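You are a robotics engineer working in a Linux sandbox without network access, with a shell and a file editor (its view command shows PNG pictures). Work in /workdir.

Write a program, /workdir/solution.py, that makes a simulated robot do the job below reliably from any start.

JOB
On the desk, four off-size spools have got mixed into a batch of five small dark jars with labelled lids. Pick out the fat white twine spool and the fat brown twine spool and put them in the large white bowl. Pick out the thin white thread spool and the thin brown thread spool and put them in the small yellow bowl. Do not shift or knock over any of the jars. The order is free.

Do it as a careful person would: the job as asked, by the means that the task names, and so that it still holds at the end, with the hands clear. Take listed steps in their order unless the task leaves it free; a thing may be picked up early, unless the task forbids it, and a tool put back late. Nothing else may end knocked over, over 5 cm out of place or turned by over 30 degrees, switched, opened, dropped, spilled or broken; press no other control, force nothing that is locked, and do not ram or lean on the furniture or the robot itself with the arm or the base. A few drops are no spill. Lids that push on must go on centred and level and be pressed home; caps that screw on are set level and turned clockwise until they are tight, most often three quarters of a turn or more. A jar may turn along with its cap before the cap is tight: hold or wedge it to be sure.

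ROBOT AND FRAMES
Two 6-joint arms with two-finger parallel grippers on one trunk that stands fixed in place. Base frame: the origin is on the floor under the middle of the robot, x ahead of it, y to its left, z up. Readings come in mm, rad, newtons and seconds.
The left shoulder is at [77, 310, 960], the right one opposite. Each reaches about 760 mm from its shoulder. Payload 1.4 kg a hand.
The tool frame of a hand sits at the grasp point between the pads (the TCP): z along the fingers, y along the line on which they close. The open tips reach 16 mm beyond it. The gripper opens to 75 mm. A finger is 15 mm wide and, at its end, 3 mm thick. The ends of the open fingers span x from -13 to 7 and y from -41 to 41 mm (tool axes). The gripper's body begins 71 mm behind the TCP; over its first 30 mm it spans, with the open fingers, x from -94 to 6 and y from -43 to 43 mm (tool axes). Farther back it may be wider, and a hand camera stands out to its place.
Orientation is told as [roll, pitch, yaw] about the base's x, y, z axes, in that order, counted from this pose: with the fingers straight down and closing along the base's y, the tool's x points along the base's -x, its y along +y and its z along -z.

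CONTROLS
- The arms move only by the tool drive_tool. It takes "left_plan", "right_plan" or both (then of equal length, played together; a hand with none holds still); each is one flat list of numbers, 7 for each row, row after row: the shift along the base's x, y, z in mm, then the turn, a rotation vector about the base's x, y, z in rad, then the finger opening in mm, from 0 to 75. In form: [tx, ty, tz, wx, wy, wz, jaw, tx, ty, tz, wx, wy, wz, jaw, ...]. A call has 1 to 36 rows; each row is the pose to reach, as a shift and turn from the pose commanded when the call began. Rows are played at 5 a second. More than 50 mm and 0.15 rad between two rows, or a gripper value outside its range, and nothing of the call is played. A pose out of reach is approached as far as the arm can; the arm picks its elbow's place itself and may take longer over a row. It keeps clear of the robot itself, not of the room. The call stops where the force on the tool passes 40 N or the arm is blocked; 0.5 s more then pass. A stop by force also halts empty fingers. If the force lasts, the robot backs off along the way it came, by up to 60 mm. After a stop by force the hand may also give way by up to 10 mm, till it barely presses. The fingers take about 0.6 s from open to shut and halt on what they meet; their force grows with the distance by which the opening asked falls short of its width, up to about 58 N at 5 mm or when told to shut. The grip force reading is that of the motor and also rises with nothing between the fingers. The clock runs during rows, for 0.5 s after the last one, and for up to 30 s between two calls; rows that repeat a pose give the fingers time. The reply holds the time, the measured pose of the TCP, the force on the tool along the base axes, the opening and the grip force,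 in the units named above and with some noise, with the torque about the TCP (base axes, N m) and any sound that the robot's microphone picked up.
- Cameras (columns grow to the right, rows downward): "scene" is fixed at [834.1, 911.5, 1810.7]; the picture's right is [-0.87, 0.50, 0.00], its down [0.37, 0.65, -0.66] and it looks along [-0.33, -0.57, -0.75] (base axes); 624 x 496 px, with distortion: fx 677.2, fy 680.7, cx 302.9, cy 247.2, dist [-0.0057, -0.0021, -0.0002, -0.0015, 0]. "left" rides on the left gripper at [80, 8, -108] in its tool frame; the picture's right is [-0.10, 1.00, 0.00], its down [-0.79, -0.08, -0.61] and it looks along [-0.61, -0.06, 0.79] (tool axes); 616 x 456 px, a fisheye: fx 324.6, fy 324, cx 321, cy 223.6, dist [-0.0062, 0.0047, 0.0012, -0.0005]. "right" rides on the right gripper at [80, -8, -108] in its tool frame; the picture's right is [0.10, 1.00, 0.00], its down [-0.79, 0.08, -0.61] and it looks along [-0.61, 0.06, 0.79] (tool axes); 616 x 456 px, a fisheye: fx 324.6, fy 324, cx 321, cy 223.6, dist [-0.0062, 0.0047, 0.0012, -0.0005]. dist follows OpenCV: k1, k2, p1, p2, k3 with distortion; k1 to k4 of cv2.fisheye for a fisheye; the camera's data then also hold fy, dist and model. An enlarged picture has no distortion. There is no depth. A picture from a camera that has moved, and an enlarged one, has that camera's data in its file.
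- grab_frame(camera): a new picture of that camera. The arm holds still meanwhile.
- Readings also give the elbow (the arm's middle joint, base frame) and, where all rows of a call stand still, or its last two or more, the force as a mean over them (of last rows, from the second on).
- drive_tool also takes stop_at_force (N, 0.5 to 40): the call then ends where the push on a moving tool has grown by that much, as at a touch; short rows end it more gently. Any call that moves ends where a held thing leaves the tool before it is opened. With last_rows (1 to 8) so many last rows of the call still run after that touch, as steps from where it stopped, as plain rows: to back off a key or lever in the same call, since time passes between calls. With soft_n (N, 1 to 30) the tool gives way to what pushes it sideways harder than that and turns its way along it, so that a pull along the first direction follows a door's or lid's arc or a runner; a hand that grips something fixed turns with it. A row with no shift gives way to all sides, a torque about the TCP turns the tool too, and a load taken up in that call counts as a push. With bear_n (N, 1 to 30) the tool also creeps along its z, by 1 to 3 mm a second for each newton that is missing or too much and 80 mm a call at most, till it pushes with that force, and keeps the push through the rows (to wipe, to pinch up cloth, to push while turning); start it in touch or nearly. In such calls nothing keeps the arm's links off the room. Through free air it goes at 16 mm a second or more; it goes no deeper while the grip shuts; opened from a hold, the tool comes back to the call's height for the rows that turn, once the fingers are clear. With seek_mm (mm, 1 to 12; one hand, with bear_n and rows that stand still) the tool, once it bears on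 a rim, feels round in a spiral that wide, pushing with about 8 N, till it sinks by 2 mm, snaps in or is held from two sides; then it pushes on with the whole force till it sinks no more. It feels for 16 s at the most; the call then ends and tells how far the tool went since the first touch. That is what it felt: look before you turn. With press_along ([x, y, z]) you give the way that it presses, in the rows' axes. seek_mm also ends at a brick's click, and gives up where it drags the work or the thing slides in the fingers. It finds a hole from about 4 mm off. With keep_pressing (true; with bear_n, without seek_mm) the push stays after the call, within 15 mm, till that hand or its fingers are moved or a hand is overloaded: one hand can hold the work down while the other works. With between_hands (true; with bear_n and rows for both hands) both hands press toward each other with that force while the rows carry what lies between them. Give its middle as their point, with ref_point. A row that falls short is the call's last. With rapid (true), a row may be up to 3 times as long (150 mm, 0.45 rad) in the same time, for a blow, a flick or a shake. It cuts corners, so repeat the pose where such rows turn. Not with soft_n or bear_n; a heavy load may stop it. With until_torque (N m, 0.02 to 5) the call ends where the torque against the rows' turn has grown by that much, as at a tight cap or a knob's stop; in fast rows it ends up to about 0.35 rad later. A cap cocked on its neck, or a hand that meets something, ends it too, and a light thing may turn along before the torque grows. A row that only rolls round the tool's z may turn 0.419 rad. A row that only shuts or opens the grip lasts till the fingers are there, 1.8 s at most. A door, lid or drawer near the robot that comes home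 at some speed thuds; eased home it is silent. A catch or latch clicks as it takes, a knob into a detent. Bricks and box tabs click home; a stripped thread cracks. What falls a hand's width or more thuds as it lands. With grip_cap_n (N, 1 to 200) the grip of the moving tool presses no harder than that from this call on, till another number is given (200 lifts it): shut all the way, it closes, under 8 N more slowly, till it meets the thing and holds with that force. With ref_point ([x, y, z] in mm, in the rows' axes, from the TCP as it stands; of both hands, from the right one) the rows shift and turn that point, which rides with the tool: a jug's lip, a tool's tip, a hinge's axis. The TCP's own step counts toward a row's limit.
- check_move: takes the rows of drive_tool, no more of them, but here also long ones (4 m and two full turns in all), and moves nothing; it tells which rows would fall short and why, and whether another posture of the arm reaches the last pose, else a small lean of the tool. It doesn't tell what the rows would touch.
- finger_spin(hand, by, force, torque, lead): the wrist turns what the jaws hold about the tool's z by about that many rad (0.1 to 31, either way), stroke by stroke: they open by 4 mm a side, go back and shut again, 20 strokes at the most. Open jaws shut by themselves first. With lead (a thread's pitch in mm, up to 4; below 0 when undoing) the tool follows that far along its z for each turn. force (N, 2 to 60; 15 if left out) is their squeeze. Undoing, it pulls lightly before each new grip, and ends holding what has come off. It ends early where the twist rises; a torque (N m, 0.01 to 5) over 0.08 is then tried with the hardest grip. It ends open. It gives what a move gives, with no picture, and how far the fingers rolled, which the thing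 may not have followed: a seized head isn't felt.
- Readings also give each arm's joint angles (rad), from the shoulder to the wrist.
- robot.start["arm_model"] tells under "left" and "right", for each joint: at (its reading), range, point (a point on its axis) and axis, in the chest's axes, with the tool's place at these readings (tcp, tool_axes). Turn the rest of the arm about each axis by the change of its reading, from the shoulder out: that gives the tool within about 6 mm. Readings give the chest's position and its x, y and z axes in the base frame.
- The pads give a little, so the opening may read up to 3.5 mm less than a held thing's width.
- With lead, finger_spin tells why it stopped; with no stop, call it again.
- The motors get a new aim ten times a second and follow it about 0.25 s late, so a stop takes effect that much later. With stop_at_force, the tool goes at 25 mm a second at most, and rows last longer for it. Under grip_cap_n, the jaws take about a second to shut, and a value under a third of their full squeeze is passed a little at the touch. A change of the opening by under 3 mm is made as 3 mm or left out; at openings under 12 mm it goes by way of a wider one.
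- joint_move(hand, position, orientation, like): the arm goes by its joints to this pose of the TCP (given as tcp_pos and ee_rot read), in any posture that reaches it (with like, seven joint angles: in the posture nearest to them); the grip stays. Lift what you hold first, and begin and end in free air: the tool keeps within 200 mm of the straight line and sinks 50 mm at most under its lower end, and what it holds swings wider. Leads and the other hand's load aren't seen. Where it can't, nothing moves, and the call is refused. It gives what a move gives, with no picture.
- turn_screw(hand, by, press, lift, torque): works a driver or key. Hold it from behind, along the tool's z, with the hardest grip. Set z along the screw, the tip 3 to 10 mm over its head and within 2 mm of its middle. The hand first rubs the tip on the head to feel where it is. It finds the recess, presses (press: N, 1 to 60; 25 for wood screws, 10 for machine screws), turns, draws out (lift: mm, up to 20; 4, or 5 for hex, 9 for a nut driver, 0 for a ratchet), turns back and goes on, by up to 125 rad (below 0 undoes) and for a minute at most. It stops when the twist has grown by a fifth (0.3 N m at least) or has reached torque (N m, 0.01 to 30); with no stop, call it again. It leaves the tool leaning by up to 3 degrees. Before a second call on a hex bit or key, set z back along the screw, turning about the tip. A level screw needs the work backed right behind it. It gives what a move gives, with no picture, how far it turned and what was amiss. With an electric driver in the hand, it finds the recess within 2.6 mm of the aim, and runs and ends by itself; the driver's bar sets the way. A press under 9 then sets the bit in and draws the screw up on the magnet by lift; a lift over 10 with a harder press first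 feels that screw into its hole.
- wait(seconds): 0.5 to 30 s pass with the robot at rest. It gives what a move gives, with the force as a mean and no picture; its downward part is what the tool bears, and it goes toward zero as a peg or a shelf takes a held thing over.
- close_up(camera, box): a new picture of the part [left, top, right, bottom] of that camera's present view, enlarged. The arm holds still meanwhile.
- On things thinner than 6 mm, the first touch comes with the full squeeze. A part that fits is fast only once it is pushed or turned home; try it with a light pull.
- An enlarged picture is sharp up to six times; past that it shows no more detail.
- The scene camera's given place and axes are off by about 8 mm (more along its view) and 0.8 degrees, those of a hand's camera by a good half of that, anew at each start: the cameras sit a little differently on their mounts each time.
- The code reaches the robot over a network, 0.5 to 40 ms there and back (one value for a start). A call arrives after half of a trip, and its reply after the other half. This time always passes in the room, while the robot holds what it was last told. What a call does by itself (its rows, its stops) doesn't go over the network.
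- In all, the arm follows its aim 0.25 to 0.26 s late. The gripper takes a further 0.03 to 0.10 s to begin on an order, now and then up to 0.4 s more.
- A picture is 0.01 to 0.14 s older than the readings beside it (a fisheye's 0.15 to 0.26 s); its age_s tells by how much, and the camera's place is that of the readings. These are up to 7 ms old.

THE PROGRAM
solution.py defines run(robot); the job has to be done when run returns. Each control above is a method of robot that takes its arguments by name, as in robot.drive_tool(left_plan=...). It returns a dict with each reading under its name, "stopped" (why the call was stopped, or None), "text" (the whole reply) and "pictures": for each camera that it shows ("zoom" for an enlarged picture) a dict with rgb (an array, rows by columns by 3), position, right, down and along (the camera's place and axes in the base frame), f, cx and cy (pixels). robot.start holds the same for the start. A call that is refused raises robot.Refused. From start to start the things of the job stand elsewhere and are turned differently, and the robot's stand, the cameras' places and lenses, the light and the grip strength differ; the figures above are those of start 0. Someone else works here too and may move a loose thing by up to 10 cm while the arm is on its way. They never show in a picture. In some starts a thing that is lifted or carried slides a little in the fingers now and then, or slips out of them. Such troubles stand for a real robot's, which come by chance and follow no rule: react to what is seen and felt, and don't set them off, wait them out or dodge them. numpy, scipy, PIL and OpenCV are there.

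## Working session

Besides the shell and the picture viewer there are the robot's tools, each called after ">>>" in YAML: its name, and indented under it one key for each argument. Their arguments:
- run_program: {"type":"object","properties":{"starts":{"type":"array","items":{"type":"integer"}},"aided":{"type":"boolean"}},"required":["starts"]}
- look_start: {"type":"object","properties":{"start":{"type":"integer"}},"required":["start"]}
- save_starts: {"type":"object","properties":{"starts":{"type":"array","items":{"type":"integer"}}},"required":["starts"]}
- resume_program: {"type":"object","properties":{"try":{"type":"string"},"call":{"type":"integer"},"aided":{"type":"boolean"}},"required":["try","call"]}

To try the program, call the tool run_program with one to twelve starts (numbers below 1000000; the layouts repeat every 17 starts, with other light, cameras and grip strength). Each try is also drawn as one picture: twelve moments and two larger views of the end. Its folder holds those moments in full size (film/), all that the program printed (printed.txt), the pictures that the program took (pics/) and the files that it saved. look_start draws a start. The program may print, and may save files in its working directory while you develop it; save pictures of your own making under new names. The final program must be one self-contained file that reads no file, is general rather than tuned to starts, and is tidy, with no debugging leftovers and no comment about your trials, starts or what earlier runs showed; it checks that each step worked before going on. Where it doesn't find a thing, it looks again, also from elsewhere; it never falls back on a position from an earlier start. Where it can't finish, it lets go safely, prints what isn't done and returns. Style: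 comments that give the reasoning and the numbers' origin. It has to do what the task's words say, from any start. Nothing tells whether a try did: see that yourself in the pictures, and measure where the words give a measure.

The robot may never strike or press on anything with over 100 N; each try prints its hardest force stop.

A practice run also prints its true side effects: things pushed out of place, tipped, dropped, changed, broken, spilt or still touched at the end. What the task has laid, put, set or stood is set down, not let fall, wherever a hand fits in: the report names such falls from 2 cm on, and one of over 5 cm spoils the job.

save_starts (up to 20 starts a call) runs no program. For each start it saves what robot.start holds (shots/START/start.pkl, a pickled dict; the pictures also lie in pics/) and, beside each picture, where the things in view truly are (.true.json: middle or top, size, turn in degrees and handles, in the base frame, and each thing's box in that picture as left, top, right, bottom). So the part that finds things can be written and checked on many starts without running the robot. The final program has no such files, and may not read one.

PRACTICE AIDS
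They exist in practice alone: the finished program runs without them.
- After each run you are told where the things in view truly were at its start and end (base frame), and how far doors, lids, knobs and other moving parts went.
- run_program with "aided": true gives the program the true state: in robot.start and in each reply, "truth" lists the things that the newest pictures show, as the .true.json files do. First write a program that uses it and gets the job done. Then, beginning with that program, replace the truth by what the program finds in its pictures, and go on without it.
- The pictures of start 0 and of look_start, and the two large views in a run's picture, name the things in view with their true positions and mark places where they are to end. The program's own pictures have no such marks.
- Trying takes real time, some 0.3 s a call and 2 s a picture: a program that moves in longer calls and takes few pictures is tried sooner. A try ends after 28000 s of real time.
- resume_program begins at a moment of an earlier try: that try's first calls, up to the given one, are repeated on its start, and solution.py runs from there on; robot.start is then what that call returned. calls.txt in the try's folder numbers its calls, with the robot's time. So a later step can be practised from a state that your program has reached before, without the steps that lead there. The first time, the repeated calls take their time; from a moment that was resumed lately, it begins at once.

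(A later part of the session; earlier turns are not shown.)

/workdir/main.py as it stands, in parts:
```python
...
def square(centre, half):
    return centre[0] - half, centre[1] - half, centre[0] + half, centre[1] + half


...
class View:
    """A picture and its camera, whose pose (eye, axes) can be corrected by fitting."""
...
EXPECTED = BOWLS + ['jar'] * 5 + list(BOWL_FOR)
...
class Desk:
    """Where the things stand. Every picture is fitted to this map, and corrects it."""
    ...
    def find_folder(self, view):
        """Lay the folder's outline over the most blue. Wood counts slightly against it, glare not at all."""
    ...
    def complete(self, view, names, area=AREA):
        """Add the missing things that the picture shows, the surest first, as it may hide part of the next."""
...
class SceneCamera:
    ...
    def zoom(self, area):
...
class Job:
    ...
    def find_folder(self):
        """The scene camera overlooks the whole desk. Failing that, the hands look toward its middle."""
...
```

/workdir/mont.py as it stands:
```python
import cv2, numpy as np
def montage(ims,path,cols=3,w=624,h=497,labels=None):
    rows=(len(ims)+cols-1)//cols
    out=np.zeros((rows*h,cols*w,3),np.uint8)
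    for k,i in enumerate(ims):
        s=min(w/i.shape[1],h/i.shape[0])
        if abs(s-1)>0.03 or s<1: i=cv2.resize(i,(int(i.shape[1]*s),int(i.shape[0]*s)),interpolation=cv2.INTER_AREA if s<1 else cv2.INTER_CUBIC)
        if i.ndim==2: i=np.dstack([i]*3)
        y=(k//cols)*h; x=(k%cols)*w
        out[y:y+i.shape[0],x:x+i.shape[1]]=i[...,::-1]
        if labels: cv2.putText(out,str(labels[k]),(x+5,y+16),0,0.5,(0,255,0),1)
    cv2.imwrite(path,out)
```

View /workdir/runs/019_start309/film.png

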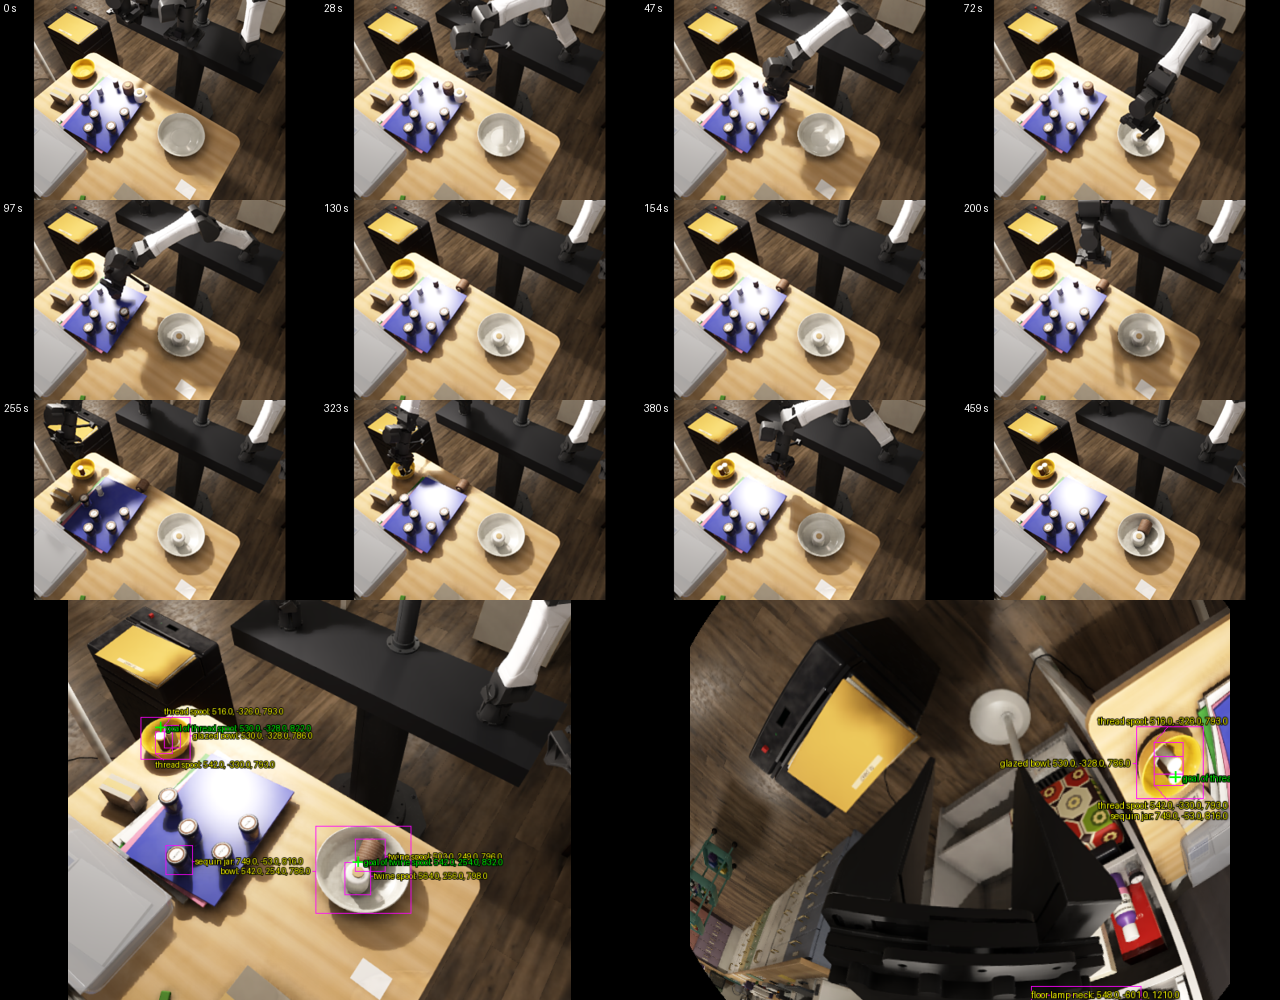

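```bash
cd /workdir; cat > jars.py <<'E'
# jar shift between the first and the last scene frame, by template matching round each lid
from main import *
import glob,json,sys
from mont import montage
def load(f):
    j=json.load(open(f[:-4]+'.json')); j['rgb']=cv2.imread(f)[...,::-1].copy(); return j
ims=[];lab=[]
for run in sorted(glob.glob(f'runs/{sys.argv[1]}')):
    Z=sorted(glob.glob(f'{run}/pics/*zoom.png')); z=[load(f) for f in Z[:3]]
    d=Desk(); d.find_folder(View(z[0])); area=square(d.folder[0],165); d.complete(View(z[2]),EXPECTED,area)
    e=Desk(); e.folder=d.folder; last=load(Z[-3]); e.complete(View(last),['jar'],area)
    A=[t.middle for t in d.things if t.name=='jar']; B=[t.middle for t in e.things]
    print(run[-3:],len(A),len(B),[round(float(min(np.linalg.norm(a-b) for b in B)),1) for a in A],flush=True)
    F=sorted(glob.glob(f'{run}/film/*.png')); ims.append(cv2.imread(F[-1])[70:470,40:560,::-1]); lab.append(run[-3:])
montage(ims,'tmp/m.png',4,390,300,lab)
E
python jars.py '019*'
```

```text
301 5 5 [0.1, 0.2, 0.2, 0.2, 0.2]
302 5 5 [0.1, 0.2, 0.1, 0.1, 0.1]
303 5 5 [0.2, 0.0, 0.1, 0.1, 0.1]
304 5 5 [0.1, 0.1, 0.1, 0.1, 0.2]
305 5 5 [0.1, 0.1, 0.2, 0.1, 0.1]
306 5 5 [0.1, 0.2, 0.1, 0.2, 0.1]
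307 4 4 [0.0, 0.2, 0.2, 0.1]
308 5 5 [0.1, 0.1, 0.2, 0.1, 0.1]
309 5 5 [0.1, 0.1, 0.2, 0.1, 0.2]
310 5 5 [0.1, 0.1, 0.1, 0.3, 0.1]
```

View /workdir/tmp/m.png

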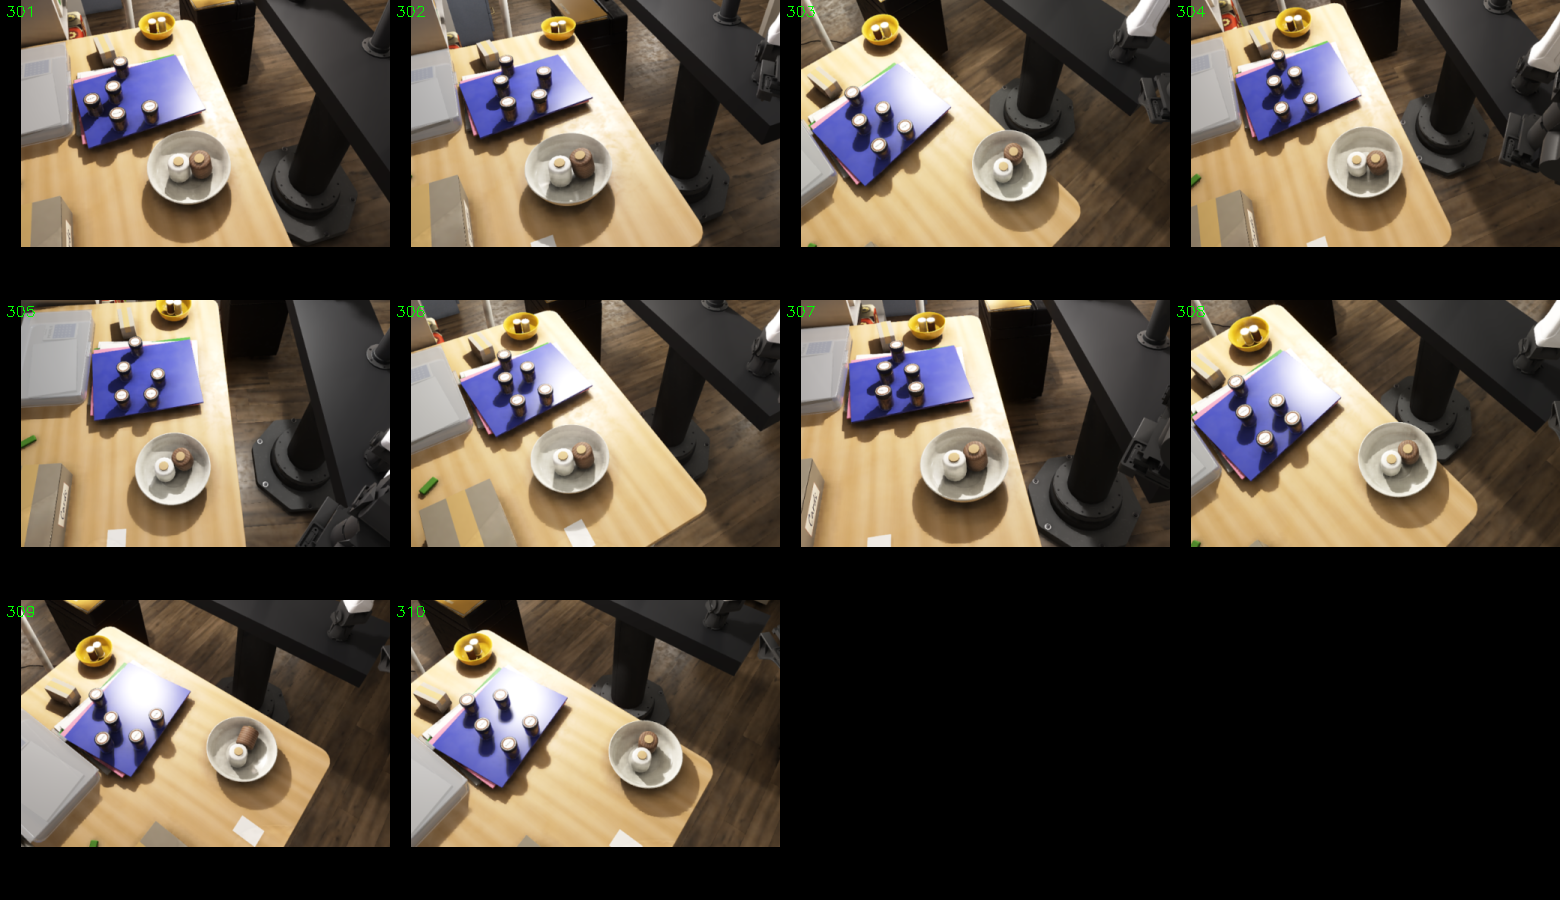

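```bash
cd /workdir; md5sum solution.py main.py tmp/final_v1.py
```

```text
4f7da0d605ea32e248edf3e1945e7af0  solution.py
4f7da0d605ea32e248edf3e1945e7af0  main.py
4f7da0d605ea32e248edf3e1945e7af0  tmp/final_v1.py
```

>>> run_program:
  starts: [311,312,313,314,315,316,317]

```text
start 311: the program ran to its end; ended at 310 s after 145 calls; force stops 0; side effects: none; picture: runs/020_start311/film.png
truly, at the start (base frame, mm): twine spool middle [501.0, 10.0, 822.0], turned 0.0 degrees; bowl middle [594.0, 195.0, 786.0], turned 98.0 degrees; twine spool middle [533.0, -81.0, 822.0], turned -104.0 degrees; thread spool middle [517.0, -191.0, 817.0], turned -143.0 degrees; glazed bowl middle [576.0, -361.0, 786.0], turned 19.0 degrees; thread spool middle [568.0, -184.0, 817.0], turned -34.0 degrees; sequin jar middle [621.0, -55.0, 816.0], turned 107.0 degrees; sequin jar middle [660.0, -170.0, 816.0], turned 0.0 degrees; pocket folder middle [630.0, -100.0, 776.0], turned -91.0 degrees; pocket folder middle [635.0, -75.0, 788.0], turned -83.0 degrees; pocket folder middle [640.0, -105.0, 770.0], turned -85.0 degrees; pocket folder middle [640.0, -85.0, 782.0], turned -87.0 degrees; pocket folder middle [645.0, -115.0, 764.0], turned -93.0 degrees; sequin jar middle [610.0, 15.0, 816.0], turned 0.0 degrees; tab box middle [700.0, -295.0, 787.0], turned -80.0 degrees; bead jar middle [690.0, -80.0, 816.0], turned 0.0 degrees
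truly, at the end (base frame, mm): twine spool middle [615.0, 193.0, 798.0], turned 21.0 degrees; bowl middle [594.0, 195.0, 786.0], turned 98.0 degrees; twine spool middle [571.0, 206.0, 798.0], turned -76.0 degrees; thread spool middle [588.0, -363.0, 793.0], turned -163.0 degrees; glazed bowl middle [576.0, -361.0, 786.0], turned 19.0 degrees; thread spool middle [561.0, -361.0, 793.0], turned -52.0 degrees; sequin jar middle [621.0, -55.0, 816.0], turned 107.0 degrees; floor lamp power button middle [564.0, -610.0, 985.0], slid to -0.0 (shut 0.0, open 2.0); floor lamp neck middle [548.0, -601.0, 1210.0], turned to -0.0 degrees (shut -100.0, open 0.0)
truly, parts that move: floor lamp power button slides from 0 (shut) to 2 (open) mm: -0 at the start, -0 to -0 on the way, -0 at the end; floor lamp neck turns from -100 (shut) to 0 (open) degrees: -0 at the start, -0 to -0 on the way, -0 at the end
Done: all four spools have been seen in their bowls.

start 312: the program ran to its end; ended at 382 s after 163 calls; force stops 0; side effects: none; picture: runs/020_start312/film.png
truly, at the start (base frame, mm): twine spool middle [551.0, 60.0, 822.0], turned 0.0 degrees; bowl middle [536.0, 315.0, 786.0], turned 40.0 degrees; twine spool middle [557.0, -34.0, 822.0], turned 113.0 degrees; thread spool middle [592.0, -133.0, 817.0], turned 123.0 degrees; glazed bowl middle [534.0, -310.0, 786.0], turned -173.0 degrees; thread spool middle [648.0, -126.0, 817.0], turned -132.0 degrees; sequin jar middle [637.0, -34.0, 816.0], turned -145.0 degrees
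truly, at the end (base frame, mm): twine spool middle [554.0, 314.0, 798.0], turned 26.0 degrees; bowl middle [536.0, 315.0, 786.0], turned 40.0 degrees; twine spool middle [505.0, 323.0, 801.0], turned 161.0 degrees; thread spool middle [549.0, -310.0, 793.0], turned 81.0 degrees; glazed bowl middle [534.0, -310.0, 786.0], turned -173.0 degrees; thread spool middle [519.0, -305.0, 793.0], turned -180.0 degrees; sequin jar middle [637.0, -34.0, 816.0], turned -145.0 degrees; floor lamp power button middle [614.0, -560.0, 985.0], slid to -0.0 (shut 0.0, open 2.0); floor lamp neck middle [598.0, -551.0, 1210.0], turned to -0.0 degrees (shut -100.0, open 0.0)
truly, parts that move: floor lamp power button slides from 0 (shut) to 2 (open) mm: -0 at the start, -0 to -0 on the way, -0 at the end; floor lamp neck turns from -100 (shut) to 0 (open) degrees: -0 at the start, -0 to -0 on the way, -0 at the end
Looking again, as the brown thread spool or a neighbour has been moved.
Done: all four spools have been seen in their bowls.

start 313: the program ran to its end; ended at 518 s after 208 calls; force stops 0; side effects: none; picture: runs/020_start313/film.png
truly, at the start (base frame, mm): twine spool middle [501.0, 10.0, 822.0], turned 0.0 degrees; bowl middle [504.0, 184.0, 786.0], turned 85.0 degrees; twine spool middle [508.0, -87.0, 822.0], turned -132.0 degrees; thread spool middle [538.0, -175.0, 817.0], turned -159.0 degrees; glazed bowl middle [526.0, -361.0, 786.0], turned 62.0 degrees; thread spool middle [587.0, -133.0, 817.0], turned -21.0 degrees; sequin jar middle [588.0, -67.0, 816.0], turned -140.0 degrees; sequin jar middle [610.0, 15.0, 816.0], turned 0.0 degrees; pocket folder middle [630.0, -100.0, 776.0], turned -91.0 degrees; sequin jar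 middle [660.0, -170.0, 816.0], turned 0.0 degrees; pocket folder middle [635.0, -75.0, 788.0], turned -83.0 degrees; pocket folder middle [640.0, -85.0, 782.0], turned -87.0 degrees; pocket folder middle [640.0, -105.0, 770.0], turned -85.0 degrees; pocket folder middle [645.0, -115.0, 764.0], turned -93.0 degrees
truly, at the end (base frame, mm): twine spool middle [527.0, 182.0, 798.0], turned 18.0 degrees; bowl middle [504.0, 184.0, 786.0], turned 85.0 degrees; twine spool middle [474.0, 190.0, 801.0], turned -116.0 degrees; thread spool middle [531.0, -368.0, 781.0], turned 135.0 degrees; glazed bowl middle [526.0, -361.0, 786.0], turned 61.0 degrees; thread spool middle [497.0, -361.0, 795.0], turned -38.0 degrees; sequin jar middle [588.0, -67.0, 816.0], turned -140.0 degrees; floor lamp power button middle [564.0, -610.0, 985.0], slid to -0.0 (shut 0.0, open 2.0); floor lamp neck middle [548.0, -601.0, 1210.0], turned to -0.0 degrees (shut -100.0, open 0.0)
truly, parts that move: floor lamp power button slides from 0 (shut) to 2 (open) mm: -0 at the start, -0 to -0 on the way, -0 at the end; floor lamp neck turns from -100 (shut) to 0 (open) degrees: -0 at the start, -0 to -0 on the way, -0 at the end
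Looking again, as the brown twine spool or a neighbour has been moved.
Looking again, as the brown thread spool is not to be seen where it was let go.
Done: all four spools have been seen in their bowls.

start 314: the program ran to its end; ended at 321 s after 145 calls; force stops 0; side effects: none; picture: runs/020_start314/film.png
truly, at the start (base frame, mm): twine spool middle [501.0, 10.0, 822.0], turned 0.0 degrees; bowl middle [500.0, 257.0, 786.0], turned 48.0 degrees; twine spool middle [515.0, -94.0, 822.0], turned -130.0 degrees; thread spool middle [517.0, -181.0, 817.0], turned -59.0 degrees; glazed bowl middle [525.0, -343.0, 786.0], turned 14.0 degrees; thread spool middle [591.0, -133.0, 817.0], turned 22.0 degrees; sequin jar middle [727.0, -150.0, 816.0], turned -30.0 degrees; sequin jar middle [610.0, 15.0, 816.0], turned 0.0 degrees; pocket folder middle [630.0, -100.0, 776.0], turned -91.0 degrees; sequin jar middle [660.0, -170.0, 816.0], turned 0.0 degrees; pocket folder middle [635.0, -75.0, 788.0], turned -83.0 degrees; pocket folder middle [640.0, -85.0, 782.0], turned -87.0 degrees; pocket folder middle [640.0, -105.0, 770.0], turned -85.0 degrees; pocket folder middle [645.0, -115.0, 764.0], turned -93.0 degrees; bead jar middle [690.0, -80.0, 816.0], turned 0.0 degrees
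truly, at the end (base frame, mm): twine spool middle [521.0, 254.0, 798.0], turned 26.0 degrees; bowl middle [500.0, 257.0, 786.0], turned 48.0 degrees; twine spool middle [468.0, 263.0, 801.0], turned -95.0 degrees; thread spool middle [541.0, -343.0, 793.0], turned -99.0 degrees; glazed bowl middle [525.0, -343.0, 786.0], turned 14.0 degrees; thread spool middle [513.0, -343.0, 793.0], turned 40.0 degrees; sequin jar middle [727.0, -150.0, 816.0], turned -30.0 degrees; floor lamp neck middle [548.0, -601.0, 1210.0], turned to -0.0 degrees (shut -100.0, open 0.0)
truly, parts that move: floor lamp power button slides from 0 (shut) to 2 (open) mm: -0 at the start, -0 to -0 on the way, -0 at the end; floor lamp neck turns from -100 (shut) to 0 (open) degrees: -0 at the start, -0 to -0 on the way, -0 at the end
Done: all four spools have been seen in their bowls.

start 315: the program ran to its end; ended at 326 s after 146 calls; force stops 0; side effects: none; picture: runs/020_start315/film.png
truly, at the start (base frame, mm): twine spool middle [501.0, 60.0, 822.0], turned 0.0 degrees; bowl middle [485.0, 244.0, 786.0], turned 3.0 degrees; twine spool middle [512.0, -24.0, 822.0], turned 123.0 degrees; thread spool middle [517.0, -107.0, 817.0], turned 122.0 degrees; glazed bowl middle [525.0, -287.0, 786.0], turned 46.0 degrees; thread spool middle [571.0, -129.0, 817.0], turned 111.0 degrees; sequin jar middle [587.0, -51.0, 816.0], turned 14.0 degrees; sequin jar middle [660.0, -120.0, 816.0], turned 0.0 degrees; pocket folder middle [630.0, -50.0, 776.0], turned -91.0 degrees; pocket folder middle [635.0, -25.0, 788.0], turned -83.0 degrees; pocket folder middle [640.0, -35.0, 782.0], turned -87.0 degrees; pocket folder middle [640.0, -55.0, 770.0], turned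 -85.0 degrees; sequin jar middle [610.0, 65.0, 816.0], turned 0.0 degrees; pocket folder middle [645.0, -65.0, 764.0], turned -93.0 degrees
truly, at the end (base frame, mm): twine spool middle [506.0, 240.0, 798.0], turned 21.0 degrees; bowl middle [485.0, 244.0, 786.0], turned 3.0 degrees; twine spool middle [458.0, 254.0, 801.0], turned 167.0 degrees; thread spool middle [536.0, -293.0, 795.0], turned 107.0 degrees; glazed bowl middle [525.0, -287.0, 786.0], turned 46.0 degrees; thread spool middle [510.0, -284.0, 795.0], turned 85.0 degrees; sequin jar middle [587.0, -51.0, 816.0], turned 14.0 degrees; floor lamp neck middle [548.0, -551.0, 1210.0], turned to -0.0 degrees (shut -100.0, open 0.0)
truly, parts that move: floor lamp power button slides from 0 (shut) to 2 (open) mm: -0 at the start, -0 to -0 on the way, -0 at the end; floor lamp neck turns from -100 (shut) to 0 (open) degrees: -0 at the start, -0 to -0 on the way, -0 at the end
Done: all four spools have been seen in their bowls.

start 316: the program ran to its end; ended at 328 s after 154 calls; force stops 0; side effects: none; picture: runs/020_start316/film.png
truly, at the start (base frame, mm): twine spool middle [501.0, 10.0, 822.0], turned 0.0 degrees; bowl middle [650.0, 213.0, 786.0], turned 43.0 degrees; twine spool middle [508.0, -82.0, 822.0], turned -119.0 degrees; thread spool middle [509.0, -189.0, 817.0], turned 7.0 degrees; glazed bowl middle [481.0, -362.0, 786.0], turned 88.0 degrees; thread spool middle [591.0, -171.0, 817.0], turned -39.0 degrees; sequin jar middle [600.0, -104.0, 816.0], turned -64.0 degrees; sequin jar middle [610.0, 15.0, 816.0], turned 0.0 degrees; pocket folder middle [630.0, -100.0, 776.0], turned -91.0 degrees; sequin jar middle [660.0, -170.0, 816.0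], turned 0.0 degrees; pocket folder middle [635.0, -75.0, 788.0], turned -83.0 degrees; pocket folder middle [640.0, -85.0, 782.0], turned -87.0 degrees; pocket folder middle [640.0, -105.0, 770.0], turned -85.0 degrees; pocket folder middle [645.0, -115.0, 764.0], turned -93.0 degrees; bead jar middle [690.0, -80.0, 816.0], turned 0.0 degrees
truly, at the end (base frame, mm): twine spool middle [671.0, 208.0, 798.0], turned 23.0 degrees; bowl middle [650.0, 213.0, 786.0], turned 43.0 degrees; twine spool middle [622.0, 228.0, 801.0], turned -86.0 degrees; thread spool middle [496.0, -366.0, 793.0], turned -15.0 degrees; glazed bowl middle [481.0, -362.0, 786.0], turned 88.0 degrees; thread spool middle [464.0, -363.0, 793.0], turned -62.0 degrees; sequin jar middle [600.0, -104.0, 816.0], turned -64.0 degrees; floor lamp power button middle [564.0, -610.0, 985.0], slid to -0.0 (shut 0.0, open 2.0); floor lamp neck middle [548.0, -601.0, 1210.0], turned to -0.0 degrees (shut -100.0, open 0.0)
truly, parts that move: floor lamp power button slides from 0 (shut) to 2 (open) mm: -0 at the start, -0 to -0 on the way, -0 at the end; floor lamp neck turns from -100 (shut) to 0 (open) degrees: -0 at the start, -0 to -0 on the way, -0 at the end
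Done: all four spools have been seen in their bowls.

start 317: the program ran to its end; ended at 337 s after 155 calls; force stops 0; side effects: none; picture: runs/020_start317/film.png
truly, at the start (base frame, mm): twine spool middle [501.0, 10.0, 822.0], turned 0.0 degrees; bowl middle [483.0, 224.0, 786.0], turned 136.0 degrees; twine spool middle [502.0, -72.0, 822.0], turned 9.0 degrees; thread spool middle [551.0, -162.0, 817.0], turned -180.0 degrees; glazed bowl middle [590.0, -355.0, 786.0], turned 81.0 degrees; thread spool middle [599.0, -167.0, 817.0], turned 22.0 degrees; sequin jar middle [612.0, -42.0, 816.0], turned 165.0 degrees; sequin jar middle [610.0, 15.0, 816.0], turned 0.0 degrees; sequin jar middle [660.0, -170.0, 816.0], turned 0.0 degrees; pocket folder middle [630.0, -100.0, 776.0], turned -91.0 degrees; pocket folder middle [635.0, -75.0, 788.0], turned -83.0 degrees; pocket folder middle [640.0, -105.0, 770.0], turned -85.0 degrees; pocket folder middle [640.0, -85.0, 782.0], turned -87.0 degrees; pocket folder middle [645.0, -115.0, 764.0], turned -93.0 degrees; tab box middle [700.0, -295.0, 787.0], turned -80.0 degrees
truly, at the end (base frame, mm): twine spool middle [507.0, 220.0, 798.0], turned 65.0 degrees; bowl middle [483.0, 224.0, 786.0], turned 136.0 degrees; twine spool middle [454.0, 226.0, 801.0], turned 67.0 degrees; thread spool middle [602.0, -356.0, 793.0], turned 153.0 degrees; glazed bowl middle [590.0, -355.0, 786.0], turned 81.0 degrees; thread spool middle [576.0, -352.0, 793.0], turned 19.0 degrees; sequin jar middle [612.0, -42.0, 816.0], turned 165.0 degrees; floor lamp power button middle [564.0, -610.0, 985.0], slid to -0.0 (shut 0.0, open 2.0); floor lamp neck middle [548.0, -601.0, 1210.0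], turned to -0.0 degrees (shut -100.0, open 0.0)
truly, parts that move: floor lamp power button slides from 0 (shut) to 2 (open) mm: -0 at the start, -0 to -0 on the way, -0 at the end; floor lamp neck turns from -100 (shut) to 0 (open) degrees: -0 at the start, -0 to -0 on the way, -0 at the end
Looking again, as the white twine spool or a neighbour has been moved.
Done: all four spools have been seen in their bowls.
```

```bash
cd /workdir; md5sum solution.py tmp/final_v1.py; python jars.py '020*'; python - <<'E'
import cv2,glob
from mont import montage
ims=[];lab=[]
for r in sorted(glob.glob('runs/020_*')):
    ims.append(cv2.imread(sorted(glob.glob(r+'/film/*.png'))[-1])[30:470,40:580,::-1]); lab.append(r[-3:])
ims.append(cv2.imread(sorted(glob.glob('runs/020_start313/pics/*zoom.png'))[-1])[...,::-1]); lab.append('313 bowl')
montage(ims,'tmp/m.png',4,390,320,lab)
E
grep -c "Looking again" runs/019_*/printed.txt runs/020_*/printed.txt | tr '\n' ' '; grep -n -i "trial\|earlier run\|start [0-9]\|debug\|truth" solution.py
```

```text
4f7da0d605ea32e248edf3e1945e7af0  solution.py
4f7da0d605ea32e248edf3e1945e7af0  tmp/final_v1.py
311 5 5 [0.2, 0.2, 0.1, 0.2, 0.2]
312 5 5 [0.1, 0.1, 0.1, 0.1, 0.0]
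313 5 5 [0.0, 0.1, 0.0, 0.0, 0.4]
314 5 5 [0.1, 0.1, 0.1, 0.1, 0.1]
315 5 5 [0.1, 0.1, 0.1, 0.0, 0.1]
316 5 5 [0.1, 0.1, 0.1, 0.1, 0.1]
317 5 5 [0.1, 0.2, 0.1, 0.1, 0.2]
runs/019_start301/printed.txt:0 runs/019_start302/printed.txt:0 runs/019_start303/printed.txt:0 runs/019_start304/printed.txt:2 runs/019_start305/printed.txt:0 runs/019_start306/printed.txt:0 runs/019_start307/printed.txt:1 runs/019_start308/printed.txt:0 runs/019_start309/printed.txt:2 runs/019_start310/printed.txt:2 runs/020_start311/printed.txt:0 runs/020_start312/printed.txt:1 runs/020_start313/printed.txt:2 runs/020_start314/printed.txt:0 runs/020_start315/printed.txt:0 runs/020_start316/printed.txt:0 runs/020_start317/printed.txt:1 
```

View /workdir/tmp/m.png

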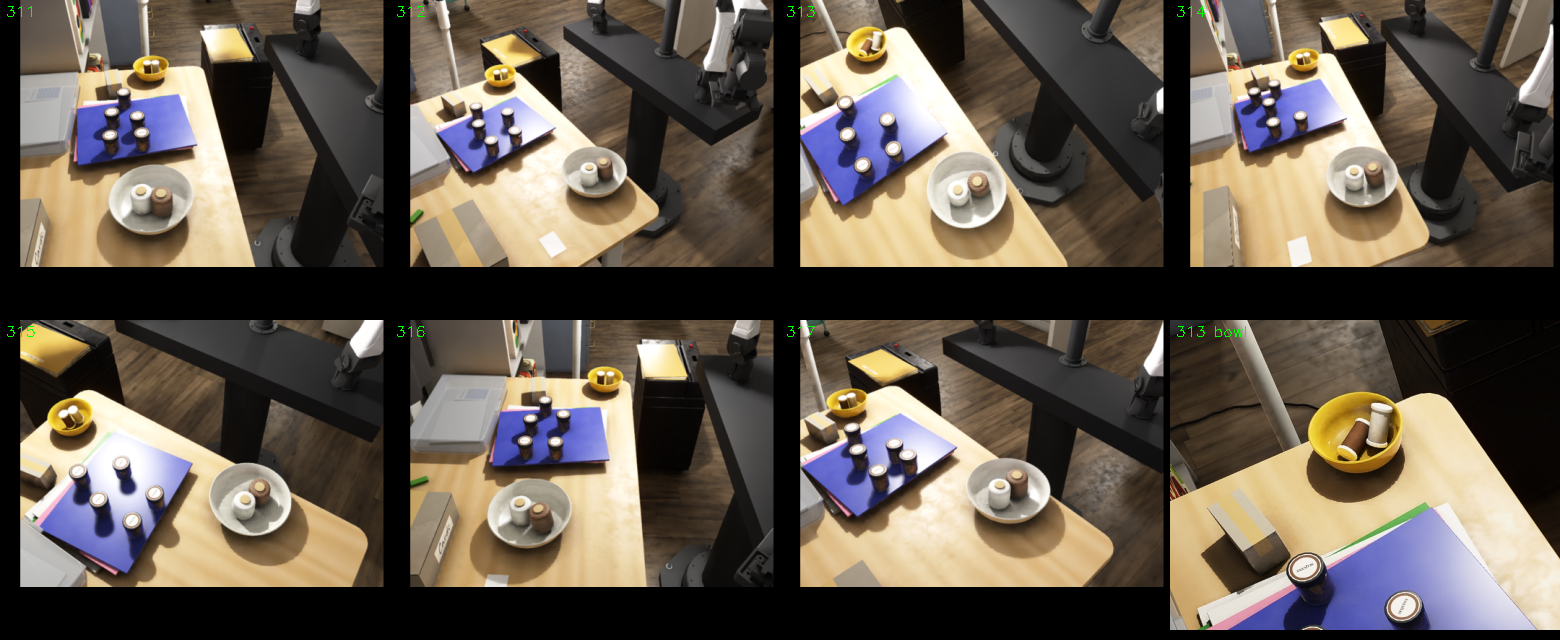

